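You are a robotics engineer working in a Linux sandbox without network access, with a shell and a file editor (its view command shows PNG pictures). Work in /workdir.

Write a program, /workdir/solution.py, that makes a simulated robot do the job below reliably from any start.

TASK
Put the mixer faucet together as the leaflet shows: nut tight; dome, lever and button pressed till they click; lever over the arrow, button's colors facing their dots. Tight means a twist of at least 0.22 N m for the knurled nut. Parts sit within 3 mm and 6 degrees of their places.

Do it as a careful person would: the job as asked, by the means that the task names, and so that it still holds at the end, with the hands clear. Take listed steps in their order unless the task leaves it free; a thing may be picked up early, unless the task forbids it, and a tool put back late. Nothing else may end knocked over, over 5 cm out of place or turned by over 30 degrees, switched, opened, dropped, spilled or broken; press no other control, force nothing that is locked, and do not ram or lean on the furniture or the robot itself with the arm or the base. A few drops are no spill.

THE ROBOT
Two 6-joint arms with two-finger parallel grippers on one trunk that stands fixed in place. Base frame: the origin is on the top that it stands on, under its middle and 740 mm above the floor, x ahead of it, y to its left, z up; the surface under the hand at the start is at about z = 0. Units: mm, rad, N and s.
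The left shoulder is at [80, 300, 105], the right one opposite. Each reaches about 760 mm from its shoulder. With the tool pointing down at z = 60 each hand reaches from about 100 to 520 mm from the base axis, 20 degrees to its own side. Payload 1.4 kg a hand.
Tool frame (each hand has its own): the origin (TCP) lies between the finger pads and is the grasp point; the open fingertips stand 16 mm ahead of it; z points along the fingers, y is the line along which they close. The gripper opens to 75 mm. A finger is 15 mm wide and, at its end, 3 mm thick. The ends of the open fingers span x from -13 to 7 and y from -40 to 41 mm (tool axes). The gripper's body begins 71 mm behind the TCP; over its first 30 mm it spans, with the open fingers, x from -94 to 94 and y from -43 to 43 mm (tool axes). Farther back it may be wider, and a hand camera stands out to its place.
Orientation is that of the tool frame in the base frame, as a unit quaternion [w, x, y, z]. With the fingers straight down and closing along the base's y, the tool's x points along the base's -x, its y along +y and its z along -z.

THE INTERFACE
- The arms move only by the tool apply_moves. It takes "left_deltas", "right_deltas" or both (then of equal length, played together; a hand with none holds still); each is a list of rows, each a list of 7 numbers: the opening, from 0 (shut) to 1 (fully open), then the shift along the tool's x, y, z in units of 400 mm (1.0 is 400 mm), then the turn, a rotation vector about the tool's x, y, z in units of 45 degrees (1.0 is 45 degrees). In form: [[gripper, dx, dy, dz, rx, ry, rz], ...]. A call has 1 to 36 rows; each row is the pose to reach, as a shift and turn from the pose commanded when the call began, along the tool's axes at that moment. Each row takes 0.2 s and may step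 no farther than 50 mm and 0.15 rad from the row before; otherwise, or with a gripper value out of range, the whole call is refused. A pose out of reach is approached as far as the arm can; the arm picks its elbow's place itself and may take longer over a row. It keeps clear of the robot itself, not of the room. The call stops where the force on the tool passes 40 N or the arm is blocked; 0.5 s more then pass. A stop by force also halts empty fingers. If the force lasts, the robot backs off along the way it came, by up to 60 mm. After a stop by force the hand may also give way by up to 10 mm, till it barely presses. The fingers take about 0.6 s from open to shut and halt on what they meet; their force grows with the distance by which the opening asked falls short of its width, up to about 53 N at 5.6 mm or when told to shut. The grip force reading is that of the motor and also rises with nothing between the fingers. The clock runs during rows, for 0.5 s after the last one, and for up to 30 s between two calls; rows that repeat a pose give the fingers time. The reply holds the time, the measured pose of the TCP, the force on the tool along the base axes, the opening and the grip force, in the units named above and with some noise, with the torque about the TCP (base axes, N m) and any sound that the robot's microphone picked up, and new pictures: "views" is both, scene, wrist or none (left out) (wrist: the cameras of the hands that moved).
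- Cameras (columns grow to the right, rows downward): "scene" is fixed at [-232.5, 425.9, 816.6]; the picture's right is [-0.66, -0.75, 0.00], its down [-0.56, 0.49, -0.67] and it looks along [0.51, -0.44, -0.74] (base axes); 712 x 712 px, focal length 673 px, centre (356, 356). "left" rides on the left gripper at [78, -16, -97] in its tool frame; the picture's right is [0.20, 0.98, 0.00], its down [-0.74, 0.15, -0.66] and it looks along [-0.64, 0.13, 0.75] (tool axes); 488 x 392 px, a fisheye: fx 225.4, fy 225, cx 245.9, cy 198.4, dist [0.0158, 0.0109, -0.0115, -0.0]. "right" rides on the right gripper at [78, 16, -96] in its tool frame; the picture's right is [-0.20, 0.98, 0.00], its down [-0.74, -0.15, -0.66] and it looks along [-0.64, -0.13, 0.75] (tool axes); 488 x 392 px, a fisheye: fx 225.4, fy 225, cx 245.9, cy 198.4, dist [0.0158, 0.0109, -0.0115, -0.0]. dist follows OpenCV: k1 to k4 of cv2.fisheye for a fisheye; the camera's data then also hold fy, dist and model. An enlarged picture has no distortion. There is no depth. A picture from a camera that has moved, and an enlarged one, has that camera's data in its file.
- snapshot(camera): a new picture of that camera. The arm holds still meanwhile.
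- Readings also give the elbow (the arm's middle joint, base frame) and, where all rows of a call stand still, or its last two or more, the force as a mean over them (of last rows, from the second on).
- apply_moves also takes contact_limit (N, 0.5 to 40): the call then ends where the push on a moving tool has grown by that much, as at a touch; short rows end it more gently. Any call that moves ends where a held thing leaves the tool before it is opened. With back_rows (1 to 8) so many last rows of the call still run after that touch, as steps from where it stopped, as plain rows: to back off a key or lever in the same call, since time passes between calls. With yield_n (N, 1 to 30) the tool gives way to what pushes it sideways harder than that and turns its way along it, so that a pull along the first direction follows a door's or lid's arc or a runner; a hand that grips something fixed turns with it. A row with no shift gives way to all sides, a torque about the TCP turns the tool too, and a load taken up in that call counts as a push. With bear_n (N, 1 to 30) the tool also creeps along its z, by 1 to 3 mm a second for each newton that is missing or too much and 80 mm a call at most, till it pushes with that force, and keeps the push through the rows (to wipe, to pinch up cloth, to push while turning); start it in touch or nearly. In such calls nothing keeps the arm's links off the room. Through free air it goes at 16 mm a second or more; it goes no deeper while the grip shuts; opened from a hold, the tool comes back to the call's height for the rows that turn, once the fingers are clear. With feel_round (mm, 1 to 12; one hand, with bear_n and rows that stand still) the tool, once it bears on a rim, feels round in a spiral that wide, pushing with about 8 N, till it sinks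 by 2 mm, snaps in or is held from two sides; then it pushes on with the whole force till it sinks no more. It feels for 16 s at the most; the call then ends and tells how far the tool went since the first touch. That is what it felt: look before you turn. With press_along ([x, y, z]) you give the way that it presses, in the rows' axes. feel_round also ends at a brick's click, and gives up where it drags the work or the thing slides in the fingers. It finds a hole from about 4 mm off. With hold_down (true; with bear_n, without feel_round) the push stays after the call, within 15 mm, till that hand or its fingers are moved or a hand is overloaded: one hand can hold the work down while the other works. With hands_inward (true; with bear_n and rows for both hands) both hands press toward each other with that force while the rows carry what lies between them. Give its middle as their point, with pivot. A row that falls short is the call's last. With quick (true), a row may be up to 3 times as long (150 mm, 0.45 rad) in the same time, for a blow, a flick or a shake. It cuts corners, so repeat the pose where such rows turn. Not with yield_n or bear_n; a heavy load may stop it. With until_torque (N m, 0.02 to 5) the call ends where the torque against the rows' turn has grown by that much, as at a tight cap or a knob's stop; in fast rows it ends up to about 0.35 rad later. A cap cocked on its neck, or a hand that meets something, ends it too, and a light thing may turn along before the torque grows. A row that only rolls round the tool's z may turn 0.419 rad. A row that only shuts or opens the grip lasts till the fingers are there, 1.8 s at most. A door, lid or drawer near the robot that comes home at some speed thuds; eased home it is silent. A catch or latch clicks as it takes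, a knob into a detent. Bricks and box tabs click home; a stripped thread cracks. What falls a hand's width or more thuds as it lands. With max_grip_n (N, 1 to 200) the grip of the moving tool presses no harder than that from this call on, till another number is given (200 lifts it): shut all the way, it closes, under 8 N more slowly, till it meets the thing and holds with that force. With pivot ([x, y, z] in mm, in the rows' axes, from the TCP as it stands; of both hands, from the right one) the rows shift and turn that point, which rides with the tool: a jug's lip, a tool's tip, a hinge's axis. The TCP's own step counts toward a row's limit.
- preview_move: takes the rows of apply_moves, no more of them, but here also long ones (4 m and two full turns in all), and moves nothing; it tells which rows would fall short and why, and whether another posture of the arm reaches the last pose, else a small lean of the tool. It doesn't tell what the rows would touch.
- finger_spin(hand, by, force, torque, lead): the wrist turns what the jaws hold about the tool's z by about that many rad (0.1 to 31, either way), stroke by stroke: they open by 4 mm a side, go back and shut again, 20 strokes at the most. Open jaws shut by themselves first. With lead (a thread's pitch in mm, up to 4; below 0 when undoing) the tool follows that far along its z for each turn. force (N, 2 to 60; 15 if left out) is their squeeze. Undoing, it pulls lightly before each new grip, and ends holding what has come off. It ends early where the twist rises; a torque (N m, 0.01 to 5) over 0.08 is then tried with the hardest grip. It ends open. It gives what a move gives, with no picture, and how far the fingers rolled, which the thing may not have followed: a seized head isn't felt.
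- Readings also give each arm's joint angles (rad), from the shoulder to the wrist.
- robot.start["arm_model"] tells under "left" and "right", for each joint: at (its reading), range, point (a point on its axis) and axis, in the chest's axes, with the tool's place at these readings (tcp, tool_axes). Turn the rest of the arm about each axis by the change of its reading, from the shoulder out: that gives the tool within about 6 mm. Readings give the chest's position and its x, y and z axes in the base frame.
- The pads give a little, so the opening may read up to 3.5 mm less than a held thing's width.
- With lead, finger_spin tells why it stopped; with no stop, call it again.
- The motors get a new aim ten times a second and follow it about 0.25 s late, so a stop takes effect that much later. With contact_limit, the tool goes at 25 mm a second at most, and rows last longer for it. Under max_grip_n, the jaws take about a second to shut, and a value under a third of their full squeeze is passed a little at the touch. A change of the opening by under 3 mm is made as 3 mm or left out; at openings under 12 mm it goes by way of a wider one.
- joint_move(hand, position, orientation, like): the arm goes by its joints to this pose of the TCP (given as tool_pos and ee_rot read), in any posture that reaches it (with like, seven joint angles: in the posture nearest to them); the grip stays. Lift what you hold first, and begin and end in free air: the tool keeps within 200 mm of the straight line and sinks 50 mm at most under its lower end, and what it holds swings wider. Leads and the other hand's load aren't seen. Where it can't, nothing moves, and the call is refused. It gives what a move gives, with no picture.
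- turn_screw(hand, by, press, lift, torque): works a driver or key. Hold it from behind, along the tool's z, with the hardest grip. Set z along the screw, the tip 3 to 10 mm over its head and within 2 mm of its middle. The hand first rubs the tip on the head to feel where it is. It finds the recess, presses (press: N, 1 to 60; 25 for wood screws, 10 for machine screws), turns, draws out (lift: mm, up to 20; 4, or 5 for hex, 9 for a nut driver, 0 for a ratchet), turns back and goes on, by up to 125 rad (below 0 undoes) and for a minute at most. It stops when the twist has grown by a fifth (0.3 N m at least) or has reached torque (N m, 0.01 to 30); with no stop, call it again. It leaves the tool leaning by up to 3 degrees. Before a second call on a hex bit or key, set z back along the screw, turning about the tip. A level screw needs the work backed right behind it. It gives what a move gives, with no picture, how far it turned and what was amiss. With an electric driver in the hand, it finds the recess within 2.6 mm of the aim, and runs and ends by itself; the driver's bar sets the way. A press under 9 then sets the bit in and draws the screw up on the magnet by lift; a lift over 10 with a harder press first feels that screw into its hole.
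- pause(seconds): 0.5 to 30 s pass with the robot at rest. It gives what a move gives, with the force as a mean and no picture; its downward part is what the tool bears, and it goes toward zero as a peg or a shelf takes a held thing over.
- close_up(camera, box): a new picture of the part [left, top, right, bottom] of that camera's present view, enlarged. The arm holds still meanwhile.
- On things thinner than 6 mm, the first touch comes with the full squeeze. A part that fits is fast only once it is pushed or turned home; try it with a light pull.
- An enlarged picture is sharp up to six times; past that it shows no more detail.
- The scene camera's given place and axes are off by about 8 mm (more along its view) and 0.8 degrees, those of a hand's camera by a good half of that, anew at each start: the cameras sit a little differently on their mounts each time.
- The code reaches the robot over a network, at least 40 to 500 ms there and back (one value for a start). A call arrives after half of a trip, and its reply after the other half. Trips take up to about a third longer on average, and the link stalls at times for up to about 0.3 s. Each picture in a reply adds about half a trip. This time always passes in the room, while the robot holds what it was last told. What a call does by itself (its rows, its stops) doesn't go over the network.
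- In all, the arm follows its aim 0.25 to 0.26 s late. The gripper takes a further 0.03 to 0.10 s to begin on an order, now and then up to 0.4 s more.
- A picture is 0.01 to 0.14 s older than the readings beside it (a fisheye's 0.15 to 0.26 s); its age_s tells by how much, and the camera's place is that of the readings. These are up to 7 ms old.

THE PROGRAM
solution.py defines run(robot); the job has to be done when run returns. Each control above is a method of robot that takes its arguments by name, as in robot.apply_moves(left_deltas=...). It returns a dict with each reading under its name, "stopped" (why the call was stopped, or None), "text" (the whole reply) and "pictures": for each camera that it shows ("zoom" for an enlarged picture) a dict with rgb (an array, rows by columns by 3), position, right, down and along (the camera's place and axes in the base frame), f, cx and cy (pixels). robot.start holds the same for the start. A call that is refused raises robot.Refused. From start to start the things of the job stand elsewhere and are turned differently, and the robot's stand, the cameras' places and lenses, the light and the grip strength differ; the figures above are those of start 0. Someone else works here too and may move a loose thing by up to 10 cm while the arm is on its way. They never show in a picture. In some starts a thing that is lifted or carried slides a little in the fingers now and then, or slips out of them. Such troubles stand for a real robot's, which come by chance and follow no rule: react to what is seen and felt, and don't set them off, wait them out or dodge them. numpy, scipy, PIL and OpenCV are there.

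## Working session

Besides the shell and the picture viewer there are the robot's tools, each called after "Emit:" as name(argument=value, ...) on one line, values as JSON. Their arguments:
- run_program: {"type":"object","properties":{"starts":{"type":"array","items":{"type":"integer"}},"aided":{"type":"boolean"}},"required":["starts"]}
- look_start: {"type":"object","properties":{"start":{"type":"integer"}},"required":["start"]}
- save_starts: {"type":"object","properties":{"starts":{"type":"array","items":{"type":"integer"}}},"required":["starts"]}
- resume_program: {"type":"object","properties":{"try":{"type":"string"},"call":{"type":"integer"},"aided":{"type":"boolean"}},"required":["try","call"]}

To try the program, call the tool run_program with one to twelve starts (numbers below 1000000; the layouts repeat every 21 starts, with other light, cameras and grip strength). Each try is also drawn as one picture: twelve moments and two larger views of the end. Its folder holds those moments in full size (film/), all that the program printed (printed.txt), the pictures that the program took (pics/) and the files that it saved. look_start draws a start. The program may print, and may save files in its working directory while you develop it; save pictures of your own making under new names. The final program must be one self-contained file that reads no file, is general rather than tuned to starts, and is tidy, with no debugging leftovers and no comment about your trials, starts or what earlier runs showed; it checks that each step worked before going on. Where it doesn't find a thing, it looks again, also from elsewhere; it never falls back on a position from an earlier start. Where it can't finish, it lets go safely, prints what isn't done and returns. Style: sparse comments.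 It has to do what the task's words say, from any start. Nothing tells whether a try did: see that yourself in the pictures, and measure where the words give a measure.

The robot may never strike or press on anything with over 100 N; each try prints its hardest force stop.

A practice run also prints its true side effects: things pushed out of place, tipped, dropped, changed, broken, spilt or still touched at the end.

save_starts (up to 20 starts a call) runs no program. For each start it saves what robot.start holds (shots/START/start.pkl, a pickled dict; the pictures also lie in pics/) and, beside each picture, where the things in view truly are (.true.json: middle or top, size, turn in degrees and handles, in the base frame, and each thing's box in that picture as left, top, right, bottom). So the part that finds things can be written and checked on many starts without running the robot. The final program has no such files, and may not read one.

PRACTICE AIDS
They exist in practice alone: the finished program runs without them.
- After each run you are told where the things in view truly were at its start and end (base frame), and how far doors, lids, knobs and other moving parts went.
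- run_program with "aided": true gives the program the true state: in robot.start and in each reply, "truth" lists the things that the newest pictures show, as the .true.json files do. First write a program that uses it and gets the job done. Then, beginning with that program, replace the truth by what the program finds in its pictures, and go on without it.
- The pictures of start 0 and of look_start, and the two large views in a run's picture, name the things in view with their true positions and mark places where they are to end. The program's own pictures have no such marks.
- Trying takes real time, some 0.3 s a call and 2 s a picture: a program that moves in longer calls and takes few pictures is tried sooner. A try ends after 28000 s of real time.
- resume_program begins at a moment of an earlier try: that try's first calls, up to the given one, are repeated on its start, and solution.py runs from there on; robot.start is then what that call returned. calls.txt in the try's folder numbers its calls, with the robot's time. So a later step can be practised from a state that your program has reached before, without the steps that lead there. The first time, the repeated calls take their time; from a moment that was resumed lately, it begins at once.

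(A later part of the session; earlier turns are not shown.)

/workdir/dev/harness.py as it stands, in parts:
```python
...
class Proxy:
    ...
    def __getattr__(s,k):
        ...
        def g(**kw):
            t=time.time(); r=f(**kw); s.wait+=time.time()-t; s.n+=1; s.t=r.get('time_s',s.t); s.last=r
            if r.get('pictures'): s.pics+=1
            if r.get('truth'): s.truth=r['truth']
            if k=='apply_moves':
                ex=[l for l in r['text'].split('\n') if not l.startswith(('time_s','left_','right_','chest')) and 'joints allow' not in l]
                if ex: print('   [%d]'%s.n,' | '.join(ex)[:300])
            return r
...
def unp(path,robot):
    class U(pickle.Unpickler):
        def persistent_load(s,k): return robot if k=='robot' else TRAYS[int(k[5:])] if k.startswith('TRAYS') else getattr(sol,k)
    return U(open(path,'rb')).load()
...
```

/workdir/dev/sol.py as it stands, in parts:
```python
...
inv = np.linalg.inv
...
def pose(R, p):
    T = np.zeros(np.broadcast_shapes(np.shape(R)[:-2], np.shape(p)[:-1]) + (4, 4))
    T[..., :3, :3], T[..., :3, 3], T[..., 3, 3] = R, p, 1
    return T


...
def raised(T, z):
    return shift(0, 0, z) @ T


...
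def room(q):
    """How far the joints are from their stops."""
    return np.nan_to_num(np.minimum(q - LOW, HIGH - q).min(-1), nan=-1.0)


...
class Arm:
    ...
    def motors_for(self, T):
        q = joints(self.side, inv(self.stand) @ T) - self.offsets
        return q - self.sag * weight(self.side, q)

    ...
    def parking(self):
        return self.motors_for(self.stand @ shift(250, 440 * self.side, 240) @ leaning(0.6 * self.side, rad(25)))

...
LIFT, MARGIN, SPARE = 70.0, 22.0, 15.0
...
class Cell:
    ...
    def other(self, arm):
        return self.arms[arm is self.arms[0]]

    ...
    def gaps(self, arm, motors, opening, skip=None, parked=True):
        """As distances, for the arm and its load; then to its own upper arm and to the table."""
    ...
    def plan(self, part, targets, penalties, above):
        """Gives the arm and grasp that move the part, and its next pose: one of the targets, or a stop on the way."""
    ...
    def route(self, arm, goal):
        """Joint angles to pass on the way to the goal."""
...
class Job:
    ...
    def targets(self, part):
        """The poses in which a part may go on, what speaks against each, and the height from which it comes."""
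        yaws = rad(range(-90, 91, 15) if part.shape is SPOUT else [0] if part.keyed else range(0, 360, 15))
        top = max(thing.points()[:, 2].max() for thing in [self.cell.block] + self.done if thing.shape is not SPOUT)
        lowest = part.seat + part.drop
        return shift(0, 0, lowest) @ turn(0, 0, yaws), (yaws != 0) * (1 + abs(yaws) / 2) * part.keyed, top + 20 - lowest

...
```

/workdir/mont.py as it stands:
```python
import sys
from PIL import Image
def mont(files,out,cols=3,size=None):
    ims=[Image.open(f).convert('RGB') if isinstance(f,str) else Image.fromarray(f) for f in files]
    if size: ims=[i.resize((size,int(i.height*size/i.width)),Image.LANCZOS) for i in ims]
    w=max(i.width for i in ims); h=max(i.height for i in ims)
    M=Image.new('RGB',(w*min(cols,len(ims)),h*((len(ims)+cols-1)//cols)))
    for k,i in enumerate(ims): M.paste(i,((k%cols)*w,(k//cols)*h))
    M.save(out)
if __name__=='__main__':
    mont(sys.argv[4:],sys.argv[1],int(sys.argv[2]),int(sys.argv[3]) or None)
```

```bash
cd /workdir; sed -i "s/if not l.startswith(('time_s','left_','right_','chest')) and 'joints allow' not in l/if not l.startswith(('time_s','left_','right_','chest','stops so far')) and 'joints allow' not in l/" dev/harness.py; for s in 0 4 1; do echo ==== $s; grep -v "stops so far: [0-9]*, the hardest at [0-9]* N$" runs/014_start$s/printed.txt | cut -c1-170 | head -$((s==1?110:42)); done
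```

```text
==== 0
left arm calibrated to 0.4 mm
right arm calibrated to 0.4 mm
== CKPT call 46 t=97.1 real=117 wait=99 pics=22 calibrated
foot ring right 1.8 [ 0.  0. 43.] yaw -45.0 tilt 0.0 lean 43.0
  pre #0 foot ring: [-37.55 231.15   3.73] yaw -8.0 tilt 0.2 score 0.78
      45 [-0.67 -3.08 -2.56] [-0.2  0.3  1.1]
      20 [0.56 0.36 0.89] [0.1 2.3 0.3]
      11 [ 0.65  0.22 -0.94] [-0.3  1.8  0.2]
      6 [ 0.87 -0.03 -1.87] [-0.6 -0.1  0.7]
      3 [0.82 1.16 3.12] [0.1 0.2 0.7]
      1 [-1.67 -1.57 -1.46] [0.4 1.5 0. ]
      0 [ 1.7  -0.01  0.19] [ 0.9 -0.9 -0.6]
      0 [-1.19  0.33  0.16] [ 0.1  1.4 -0.7]
      0 [ 1.45 -0.44  0.41] [0.2 0.8 0.1]
      0 [-0.99  0.29  0.34] [-1.1  1.8  0.4]
  grasp miss [-0.99  0.29  0.34] width 56.6 [0.3 0.9 1.4]
   slip 0.7722430605509258 0.764893718125132 [-0.   -0.01  0.  ] [0.   0.   0.07]
  hand #1 foot ring: [ -1.78   3.09 139.26] yaw -44.2 tilt 0.4 score 0.76
   moved in hand [-0.1  -0.84  0.36] [ 0.17  0.13 -0.  ]
  block [  1.13  -1.3  120.97]
      11 [0.11 2.51 0.8 ] [ 0.8  0.9 -0.6]
      6 [ 0.88  1.01 -1.47] [-0.9 -0.3  0.1]
      3 [ 0.69 -1.19 -1.02] [-0.2  0.2 -0.6]
      1 [-1.26 -0.38  0.67] [-0.6  1.5 -0.4]
      0 [ 0.24 -1.01  0.47] [-0.1 -0.3 -0.6]
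      0 [0.52 1.51 2.63] [ 0.8 -0.8 -2.2]
      0 [0.37 1.45 2.16] [ 0.  -0.9 -1.2]
      0 [-0.29  0.68  1.11] [-0.4 -0.2 -1.4]
      0 [ 1.22 -0.48  0.33] [-0.5  0.6 -0.8]
  settle [ 1.22 -0.48  0.33] 9 calls [ -0.08  -0.89 123.67] yaw -45.1 tilt 0.2 F [-0.5  0.6 -0.8] w 56.6
== CKPT call 72 t=144.6 real=170 wait=147 pics=25 at entry foot ring
   z 121 [  2.6    0.55 125.36] yaw -45.3 tilt 0.7 F [ 2.5  1.4 -0.1] w 56.6
   z 118 [  0.8   -0.13 120.01] yaw -45.2 tilt 0.3 F [-0.2 -0.1  2. ] w 56.6
   z 114 [  1.95  -1.48 119.6 ] yaw -45.3 tilt 0.7 F [-1.6 -0.1  5.4] w 56.6
   z 108 [  0.81   0.2  116.05] yaw -45.2 tilt 1.0 F [-3.7 -2.6  8.2] w 56.4
   z 98 [  1.96  -0.59 110.9 ] yaw -45.1 tilt 1.6 F [-5.4 -2.7 10.6] w 56.4
   z 83 [  3.94   1.86 105.56] yaw -45.3 tilt 3.5 F [-9.3 -6.9 19.9] w 55.2
   z 68 [  4.81   2.24 100.48] yaw -45.1 tilt 4.8 F [-14.7  -9.5  24.5] w 55.2
   z 53 [16.29  9.55 82.8 ] yaw -46.0 tilt 7.0 F [-7.5 -6.6 16.3] w 54.2
   z 42.96762907540581 [14.15 11.8  78.59] yaw -45.7 tilt 7.1 F [-6.6 -6.1 20.8] w 53.5
== CKPT call 81 t=153.8 real=184 wait=161 pics=25 in foot ring
   [82] stops so far: 1, the hardest at 40 N | stopped in row 1 (right hand): the force on the tool passed its limit at 40 N (the readings are from after the stop); the c
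==== 4
left arm calibrated to 0.3 mm
right arm calibrated to 0.2 mm
== CKPT call 50 t=100.3 real=123 wait=105 pics=22 calibrated
foot ring left 4.4 [ 0.  0. 43.] yaw 45.0 tilt 0.0 lean 36.0
  pre #0 foot ring: [-139.61  306.74    2.14] yaw -173.0 tilt 0.3 score 0.81
  grasp miss [ 0.89 -0.23 -0.93] width 0.0 [-0.3  0.6  0.1]
   slip 0.5196351589472816 0.27016228636839207 [-10.34   7.19   7.03] [21.27  8.81 -0.71]
  hand #1 foot ring: [-14.72   5.7  142.31] yaw 46.0 tilt 19.9 score 0.52
   moved in hand [-8.08 11.89  2.3 ] [16.71 10.32 -1.29]
  block [  0.14  -0.28 120.56]
  settle [-1.05  0.03  0.12] 9 calls [  1.25  -0.16 123.88] yaw 45.2 tilt 0.3 F [ 0.5  1.8 -0.7] w 0.0
== CKPT call 74 t=154.4 real=175 wait=153 pics=25 at entry foot ring
   z 121 [  1.11  -0.91 122.82] yaw 44.7 tilt 0.4 F [ 0.  -0.5  1.2] w 0.0
   z 118 [ -0.16   0.32 119.64] yaw 44.9 tilt 0.3 F [-0.3  0.2  1.2] w 0.0
   z 114 [ -0.22   0.05 115.75] yaw 44.8 tilt 0.3 F [ 0.6 -0.4  1.3] w 0.0
   z 108 [ -0.97   1.18 106.72] yaw 45.0 tilt 0.1 F [ 0.6 -0.1  1. ] w 0.0
   z 98 [ -0.46   1.31 105.78] yaw 44.9 tilt 0.8 F [-6.8  3.   7.7] w 0.0
   z 83 [  5.44  -0.31 101.67] yaw 46.0 tilt 3.5 F [-14.1   7.4  13.7] w 0.0
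   z 68 [ 13.34  -3.17 100.82] yaw 46.9 tilt 6.4 F [-20.   10.6  24.8] w 0.0
   [82] stops so far: 1, the hardest at 48 N | stopped in row 2 (left hand): the force on the tool passed its limit at 48 N (the readings are from after the stop); the co
   z 53 [ 20.61  -0.42 104.52] yaw 48.9 tilt 8.8 F [-10.8   6.3  10.7] w 0.3
   z 42.55710081736213 [ 19.63  -6.16 103.08] yaw 48.3 tilt 10.5 F [-18.9  14.5  23.9] w 0.0
== CKPT call 83 t=163.3 real=184 wait=162 pics=25 in foot ring
  seat #2 foot ring: [-0.21  0.97 23.73] yaw 44.9 tilt 2.2 score 0.46
== CKPT call 88 t=171.0 real=193 wait=170 pics=26 done foot ring
lower glide ring left 1.4 [ 0.  0. 53.] yaw -90.0 tilt 0.0 lean 36.0
  pre #3 lower glide ring: [-20.91 347.89  13.75] yaw -2.0 tilt 0.4 score 0.83
  grasp miss [ 0.54  0.78 -0.63] width 49.1 [-0.5  1.4  0.9]
Traceback (most recent call last):
  File "/workdir/dev/x3.py", line 41, in run
    insert(job,arm,part,T,above); save(job,'done '+part.name)
    ~~~~~~^^^^^^^^^^^^^^^^^^^^^^
  File "/workdir/dev/x3.py", line 9, in insert
    job.travel(arm,arm.motors_for(raised(target,above)@inv(arm.hold)))
    ~~~~~~~~~~^^^^^^^^^^^^^^^^^^^^^^^^^^^^^^^^^^^^^^^^^^^^^^^^^^^^^^^^
  File "/workdir/dev/sol.py", line 1021, in travel
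    self.move(arm, goal)
    ~~~~~~~~~^^^^^^^^^^^
==== 1
left arm calibrated to 0.3 mm
right arm calibrated to 0.4 mm
== CKPT call 46 t=107.3 real=121 wait=104 pics=22 calibrated
foot ring right 2.1 [ 0.  0. 43.] yaw -45.0 tilt 0.0 lean 43.0
  pre #0 foot ring: [-41.07 208.26   4.03] yaw 1.0 tilt 0.1 score 0.79
  grasp miss [-1.17 -3.11 -2.32] width 6.9 [-0.3  0.3  3.4]
   slip 0.34005015265206834 0.38126225802961716 [-0.54  5.96 -8.3 ] [-9.77 10.22  0.86]
  hand #1 foot ring: [ -1.23  -0.01 140.71] yaw -44.2 tilt 4.3 score 0.38
   moved in hand [ 2.87 -3.83  0.13] [0.03 3.89 0.  ]
  block [  0.58  -1.22 121.03]
  settle [ 0.46 -0.29  0.75] 6 calls [  0.22  -0.94 123.25] yaw -45.0 tilt 0.2 F [-0.1  0.4  0.4] w 6.6
== CKPT call 70 t=161.5 real=184 wait=162 pics=25 at entry foot ring
   z 121 [  0.98  -1.69 121.69] yaw -45.4 tilt 0.2 F [ 0.2  0.  -0.1] w 6.6
   z 118 [  0.83   0.64 120.85] yaw -45.2 tilt 0.4 F [ 0.  -0.1  2.4] w 6.6
   z 114 [  2.72   1.25 120.43] yaw -45.1 tilt 1.5 F [-2.3  1.1  6.9] w 6.6
   z 108 [  2.79   0.83 119.6 ] yaw -45.2 tilt 2.0 F [-4.9 -0.1 12.7] w 6.6
   z 98 [  2.93   1.51 115.13] yaw -45.2 tilt 2.6 F [-11.6  -0.6  21.9] w 6.6
   z 83 [  2.33   0.54 112.02] yaw -44.8 tilt 3.7 F [-19.3  -2.1  29.6] w 6.9
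   [77] stops so far: 1, the hardest at 47 N | stopped in row 2 (right hand): the force on the tool passed its limit at 47 N (the readings are from after the stop); the c
   z 68 [  3.71   0.84 120.06] yaw -44.9 tilt 5.5 F [-2.8  0.3  5. ] w 6.9
   [78] stops so far: 2, the hardest at 47 N | stopped in row 3 (right hand): the force on the tool passed its limit at 46 N (the readings are from after the stop); the c
   z 53 [  8.7    1.12 120.93] yaw -45.5 tilt 8.0 F [-1.9 -1.   3. ] w 6.9
   [79] stops so far: 3, the hardest at 47 N | stopped in row 5 (right hand): the force on the tool passed its limit at 43 N (the readings are from after the stop); the c
   z 43.02862076148552 [ 15.4    0.6  122.66] yaw -46.1 tilt 10.7 F [-0.2  0.5  2.4] w 6.9
== CKPT call 79 t=173.7 real=201 wait=178 pics=25 in foot ring
  seat #2 foot ring: [-0.58 -1.38 25.54] yaw -45.3 tilt 4.2 score 0.53
== CKPT call 83 t=180.2 real=208 wait=185 pics=26 done foot ring
lower glide ring left 1.4 [ 0.  0. 53.] yaw -75.0 tilt 0.0 lean 36.0
  pre #3 lower glide ring: [-43.91 380.44  13.31] yaw 1.0 tilt 0.7 score 0.84
  grasp miss [ 0.24 -0.06 -0.49] width 49.2 [-0.3  0.8  2.4]
   slip 0.672473144997466 0.6632022204578106 [-1.78 -1.4   0.7 ] [-0.36  0.34 -0.18]
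  hand #4 lower glide ring: [  1.82   8.04 139.96] yaw -73.7 tilt 1.1 score 0.66
   moved in hand [ 0.42  0.75 -0.41] [ 0.06  0.68 -0.  ]
  block [  0.12  -0.74 119.87]
  settle [ 0.78  1.38 -1.29] 9 calls [ -0.76  -2.   125.29] yaw -75.2 tilt 0.1 F [ 1.1 -0.2  1. ] w 49.2
== CKPT call 106 t=222.3 real=244 wait=217 pics=29 at entry lower glide ring
   z 121 [  1.26  -0.93 120.12] yaw -75.0 tilt 0.0 F [ 1.3 -1.1  1.7] w 49.2
   z 118 [ -0.46  -2.74 120.05] yaw -75.3 tilt 0.4 F [ 1.3 -1.8  3. ] w 49.2
   z 114 [  1.63  -1.58 119.46] yaw -75.1 tilt 0.6 F [-0.7 -0.8  3.5] w 49.2
   z 108 [  0.1   -2.51 118.96] yaw -75.4 tilt 1.5 F [-0.2 -0.2  6.8] w 49.2
   z 98 [ 2.39 -0.44 94.76] yaw -74.8 tilt 0.5 F [ 1.2 -1.1  1.2] w 49.2
   z 83 [ 0.63 -1.66 79.62] yaw -74.9 tilt 0.6 F [ 1.  -2.3  1.8] w 49.2
   z 68 [ 2.29 -0.77 64.95] yaw -75.2 tilt 0.2 F [ 1.9 -3.3  0.9] w 49.2
   z 53 [ 0.41 -1.96 58.03] yaw -75.4 tilt 0.3 F [ 2.5 -2.   0.5] w 49.2
   z 51.86657030791891 [ 0.53 -2.11 52.16] yaw -75.1 tilt 0.4 F [1.5 0.7 0.8] w 49.2
== CKPT call 115 t=233.8 real=256 wait=229 pics=29 in lower glide ring
  seat #5 lower glide ring: [ 2.64  0.15 33.26] yaw -75.2 tilt 0.1 score 0.80
== CKPT call 119 t=240.7 real=262 wait=234 pics=30 done lower glide ring
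spout left 1.3 [ 0.   0.  45.5] yaw 0.0 tilt 0.0 lean 29.0
  pre #6 spout: [ 43.68 250.28   3.06] yaw -88.1 tilt 0.3 score 0.70
  grasp miss [ 0.29  0.8  -0.84] width 51.2 [-0.2  1.3  2.6]
   slip 0.6042160002471243 0.5673517420747914 [-0.16  0.09  0.36] [-0.74 -0.12  0.69]
  hand #7 spout: [  2.7    6.21 134.49] yaw 3.4 tilt 1.8 score 0.60
   moved in hand [1.76 0.86 1.19] [ 0.29 -0.94  3.44]
  block [  0.33  -0.23 120.6 ]
  settle [-0.3  -0.8  -1.64] 8 calls [  0.68   0.64 125.64] yaw -0.1 tilt 0.1 F [ 0.8 -1.8 -1.3] w 51.2
== CKPT call 140 t=284.5 real=307 wait=272 pics=33 at entry spout
   feel [ 1.82 -0.04 47.05] yaw -0.1 tilt 0.4 F [ 1.2 -2.1 -2.6] w 51.2
   hold [ 1.72 -0.04 47.05] yaw -0.1 tilt 0.4 F [ 0.7 -1.5 -1.8] w 51.2
   bear [ 2.08 -1.17 36.42] yaw -0.1 tilt 0.9 F [-0.7 -0.1  5.4] w 51.2
== CKPT call 143 t=300.5 real=325 wait=289 pics=33 in spout
  seat #8 spout: [ 2.19 -0.55 36.38] yaw -3.8 tilt 1.7 score 0.64
== CKPT call 147 t=307.4 real=331 wait=295 pics=34 done spout
upper glide ring left 0.8 [  0.    0.  102.5] yaw -60.0 tilt 0.0 lean 29.0
  pre #9 upper glide ring: [-40.37 292.54  13.2 ] yaw 1.0 tilt 0.6 score 0.86
  grasp miss [-0.51  0.05 -1.02] width 50.5 [ 0.9 -0.6  2.5]
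   slip 0.7338455476847257 0.7183670478519222 [-0.83 -0.21  0.39] [-0.09  0.22  0.13]
  hand #10 upper glide ring: [  3.05   0.69 145.76] yaw -59.5 tilt 0.7 score 0.72
   moved in hand [0.06 0.81 0.56] [ 1.3   1.37 -0.02]
  block [ -0.39  -0.8  120.09]
  settle [-0.62 -2.07  3.14] 9 calls [  0.19   1.3  120.86] yaw -60.1 tilt 0.7 F [-1.7  3.6 -1.6] w 50.5
== CKPT call 169 t=345.4 real=363 wait=323 pics=37 at entry upper glide ring
   z 121 [ -1.13  -1.44 122.05] yaw -60.2 tilt 0.2 F [ 0.4 -1.   1. ] w 50.5
   z 118 [  1.65  -0.28 117.98] yaw -60.0 tilt 0.3 F [ 0.3 -2.3  0.6] w 50.5
   z 114 [ -0.35  -1.42 110.54] yaw -60.2 tilt 0.2 F [ 2.  -2.3  1. ] w 50.5
   z 108 [  1.04  -0.62 108.35] yaw -60.0 tilt 0.2 F [ 0.5 -1.9 -0.1] w 50.5
   z 101.59108472225003 [ -0.17  -1.63 101.63] yaw -60.0 tilt 0.5 F [ 2.  -1.4  0.7] w 50.5
== CKPT call 174 t=351.9 real=370 wait=331 pics=37 in upper glide ring
  seat #11 upper glide ring: [-1.09  0.49 89.15] yaw -60.2 tilt 0.5 score 0.64
== CKPT call 178 t=357.6 real=377 wait=336 pics=38 done upper glide ring
cartridge right 3.8 [ 0.  0. 85.] yaw 0.0 tilt 0.0 lean 22.0
  pre #12 cartridge: [  15.59 -185.33    4.26] yaw 125.5 tilt 0.5 score 0.84
  grasp miss [-0.01 -1.14 -0.63] width 20.5 [-0.3  0.5  1.7]
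   slip 0.763544109507014 0.7632400506339145 [-0.03 -0.01 -0.02] [ 0.02  0.06 -0.11]
  hand #13 cartridge: [ -3.62   0.39 134.44] yaw -0.1 tilt 1.3 score 0.76
   moved in hand [ 0.6   0.85 -0.07] [-0.15 -0.8  -0.75]
  block [ -0.16   0.55 120.72]
  settle [-0.6   0.11  0.77] 4 calls [  0.47   0.37 123.23] yaw 0.0 tilt 0.2 F [0.1 1.2 0.4] w 20.5
== CKPT call 196 t=404.4 real=413 wait=367 pics=41 at entry cartridge
   feel [ 1.39  0.01 84.  ] yaw 0.5 tilt 1.2 F [-1.4  0.1  7.6] w 20.1
   hold [ 1.48 -0.08 84.  ] yaw 0.5 tilt 1.2 F [-0.9 -0.7  8.2] w 20.1
   bear [ 3.12  0.26 82.38] yaw 1.0 tilt 3.1 F [-2.8 -0.6 19.4] w 20.5
== CKPT call 199 t=427.4 real=447 wait=401 pics=41 in cartridge
  seat #14 cartridge: [ 1.33  0.3  84.93] yaw -1.4 tilt 0.6 score 0.80
== CKPT call 203 t=434.4 real=454 wait=408 pics=42 done cartridge
nut right 0.7 [  0.   0. 107.] yaw 60.0 tilt 0.0 lean 22.0
  pre #15 nut: [  62.28 -268.67    4.  ] yaw 25.0 tilt 0.8 score 0.62
  grasp miss [-0.07  0.17 -1.06] width 51.8 [0.5 0.8 2.5]
Traceback (most recent call last):
  File "/workdir/dev/x3.py", line 41, in run
    insert(job,arm,part,T,above); save(job,'done '+part.name)
    ~~~~~~^^^^^^^^^^^^^^^^^^^^^^
  File "/workdir/dev/x3.py", line 9, in insert
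    job.travel(arm,arm.motors_for(raised(target,above)@inv(arm.hold)))
    ~~~~~~~~~~^^^^^^^^^^^^^^^^^^^^^^^^^^^^^^^^^^^^^^^^^^^^^^^^^^^^^^^^
  File "/workdir/dev/sol.py", line 1021, in travel
```

```bash
cd /workdir; python3 mont.py pics/m.png 6 320 runs/014_start0/v_00[012]*.jpg runs/014_start4/v_00[012]*.jpg runs/014_start1/v_0*.jpg
```

```text
(no output)
```

View /workdir/pics/m.png

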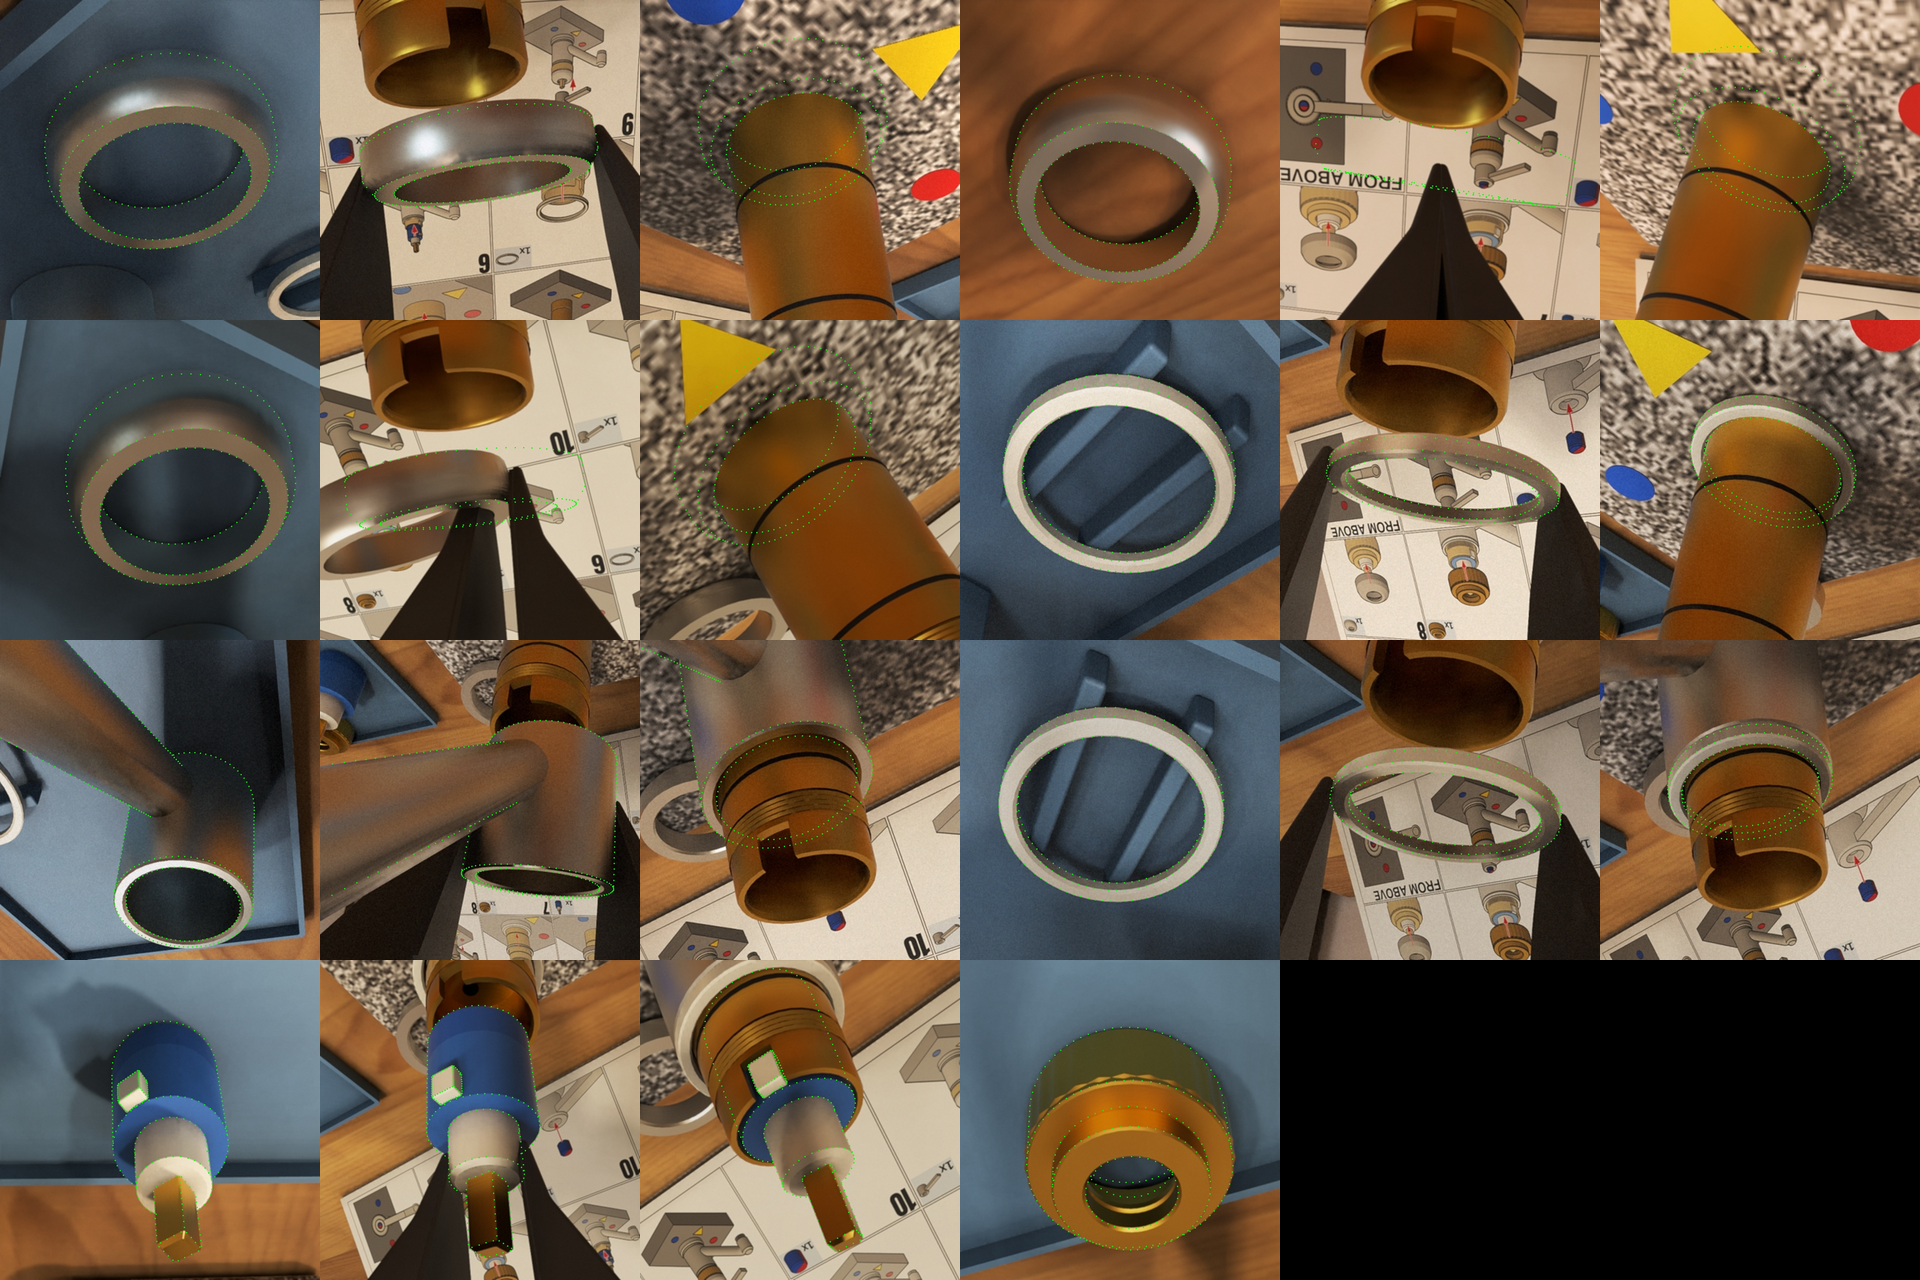

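```bash
cd /workdir/dev; cat > p5.py <<'E'
from harness import *
import harness
class R(Proxy):
    def __init__(s): pass
    def __getattr__(s,k): raise AttributeError
n,job=unp(sys.argv[1],None); c=job.cell; part=job.parts[len(job.done)]
tg,pen,above=job.targets(part); arm,g,T=c.plan(part,tg,pen,above); o=c.other(arm); o.motors=o.parking()
arm.motors=arm.motors_for(raised(part.pose@g,LIFT)); arm.load,arm.hold=part,inv(g); arm.opening=0; arm.width=part.width
goal=arm.motors_for(raised(T,above)@g); print(arm.motors,goal,room(goal))
print(c.gaps(arm,np.linspace(arm.motors,goal,12),part.width,parked=False).round())
print(c.route(arm,goal))
E
python3 p5.py ../runs/014_start0/ck_160.4.pkl 2>&1 | tail -22;  python3 p5.py ../runs/014_start1/ck_434.4.pkl 2>&1 | tail -22; tail -5 ../runs/014_start1/calls.txt | cut -c1-300
```

```text
[-0.68 -0.29  2.22  1.02  1.   -1.16] [0.95 0.11 1.66 0.79 1.83 0.42] 0.7485864528483397
[[ 30.  30.  30.  30.  30.  30.  30.  30.  30.  30.  30.  30.  30.  30.  30.  30.  30.  30.  30.  87.]
 [ 30.  30.  30.  30.  30.  30.  30.  30.  28.  30.  30.  28.  30.  30.  30.  30.  30.  30.  30.  90.]
 [ 30.  30.  30.  30.  30.  30.  30.  30.  22.  30.  30.  13.  30.  30.  30.  30.  30.  30.  30.  94.]
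 [ 30.  30.  30.  30.  30.  30.  30.  30.  30.  30.  30.   7.  30.  30.  30.  30.  30.  30.  30.  99.]
 [ 30.  30.  30.  30.  30.  30.  30.  30.  30.  30.  30.  21.  30.  30.  30.  30.  30.  30.  30. 103.]
 [ 30.  30.  30.  30.  30.  30.  30.  30.  30.  30.  30.  30.  30.  30.  30.  30.  30.  30.  30. 108.]
 [ 30.  30.  30.  30.  30.  30.  30.  30.  30.  30.  30.  30.  30.  30.  30.  30.  30.  30.  30. 114.]
 [ 30.  30.  30.  30.  30.  30.  30.  30.  30.  30.  30.  30.  30.  30.  30.  30.  30.  30.  30. 119.]
 [ 30.  30.  30.  30.  30.  30.  30.  30.  30.  30.  30.  30.  30.  30.  30.  30.  30.  30.  30. 124.]
 [ 30.  30.  30.  30.  30.  30.  30.  30.  30.  30.  30.  30.  30.  30.  30.  30.  30.  30.  30. 130.]
 [ 30.  30.  30.  30.  30.  30.  30.  12.  30.  30.  30.  30.  30.  30.  30.  30.  30.  30.  30. 137.]
 [ 30.  30.  30.  30.  30.  30.  30.  18.  30.  30.  30.  30.  30.  30.  30.  30.  30.  30.  30. 144.]]
Traceback (most recent call last):
  File "/workdir/dev/p5.py", line 11, in <module>
    print(c.route(arm,goal))
          ~~~~~~~^^^^^^^^^^
  File "/workdir/dev/sol.py", line 1001, in route
    raise Trouble(f"the {arm.name} arm finds no way")
sol.Trouble: the left arm finds no way
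[-0.28 -0.03  1.97  0.78  1.5  -0.2 ] [ 0.66 -0.03  1.55  1.18  1.61  0.11] 0.3525705083489248
[[ 30.  30.  30.  30.  30.  30.  30.  30.  30.  30.  30.  30.  30.  30.  30.  30.  30.  30.  30.  81.]
 [ 30.  30.  30.  30.  30.  30.  30.  30.  30.  30.  30.  30.  30.  30.  30.  30.  30.  30.  30.  91.]
 [ 30.  30.  30.  30.  30.  30.  30.  30.  30.  30.  30.  30.  30.  30.  30.  30.  30.  30.  30. 100.]
 [ 30.  30.  30.  30.  30.  30.  30.  30.  30.  30.  30.  30.  30.  30.  30.  30.  30.  30.  30. 110.]
 [ 30.  30.  30.  30.  30.  30.  30.  30.  30.  30.  30.  30.  30.  30.  30.  30.  30.  30.  30. 119.]
 [ 30.  30.  30.  30.  30.  30.  30.  30.  30.  30.  30.  30.  30.  30.  30.  30.  30.  30.  30. 128.]
 [ 30.  30.  30.  30.  30.  30.  30.  30.  30.  30.  30.  30.  30.  30.  30.  30.  30.  30.  30. 138.]
 [ 30.  30.  30.  30.  30.  30.  30.  30.  30.  30.  30.  30.  30.  30.  30.  30.  30.  30.  30. 147.]
 [ 30.  30.  30.  30.  30.  30.  30.  30.  30.  30.  30.  30.  30.  30.  30.  30.  30.  30.  30. 156.]
 [ 30.  30.  30.  30.  30.  30.  30.  30.  30.  30.  30.  30.  30.  30.  17.  30.  30.  30.  30. 166.]
 [ 30.  30.  30.  30.  30.  30.  30.  30.  30.  30.  30.  30.  30.  30.   8.  30.  30.  30.  30. 175.]
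 [ 30.  30.  30.  30.  30.  30.  30.  30.  30.  30.  30.  30.  30.  30.  21.  30.  30.  30.  30. 184.]]
Traceback (most recent call last):
  File "/workdir/dev/p5.py", line 11, in <module>
    print(c.route(arm,goal))
          ~~~~~~~^^^^^^^^^^
  File "/workdir/dev/sol.py", line 1001, in route
    raise Trouble(f"the {arm.name} arm finds no way")
sol.Trouble: the right arm finds no way
209 449.6 s apply_moves
210 450.9 s apply_moves
211 452.1 s apply_moves
212 453.7 s apply_moves
213 456.1 s apply_moves
```

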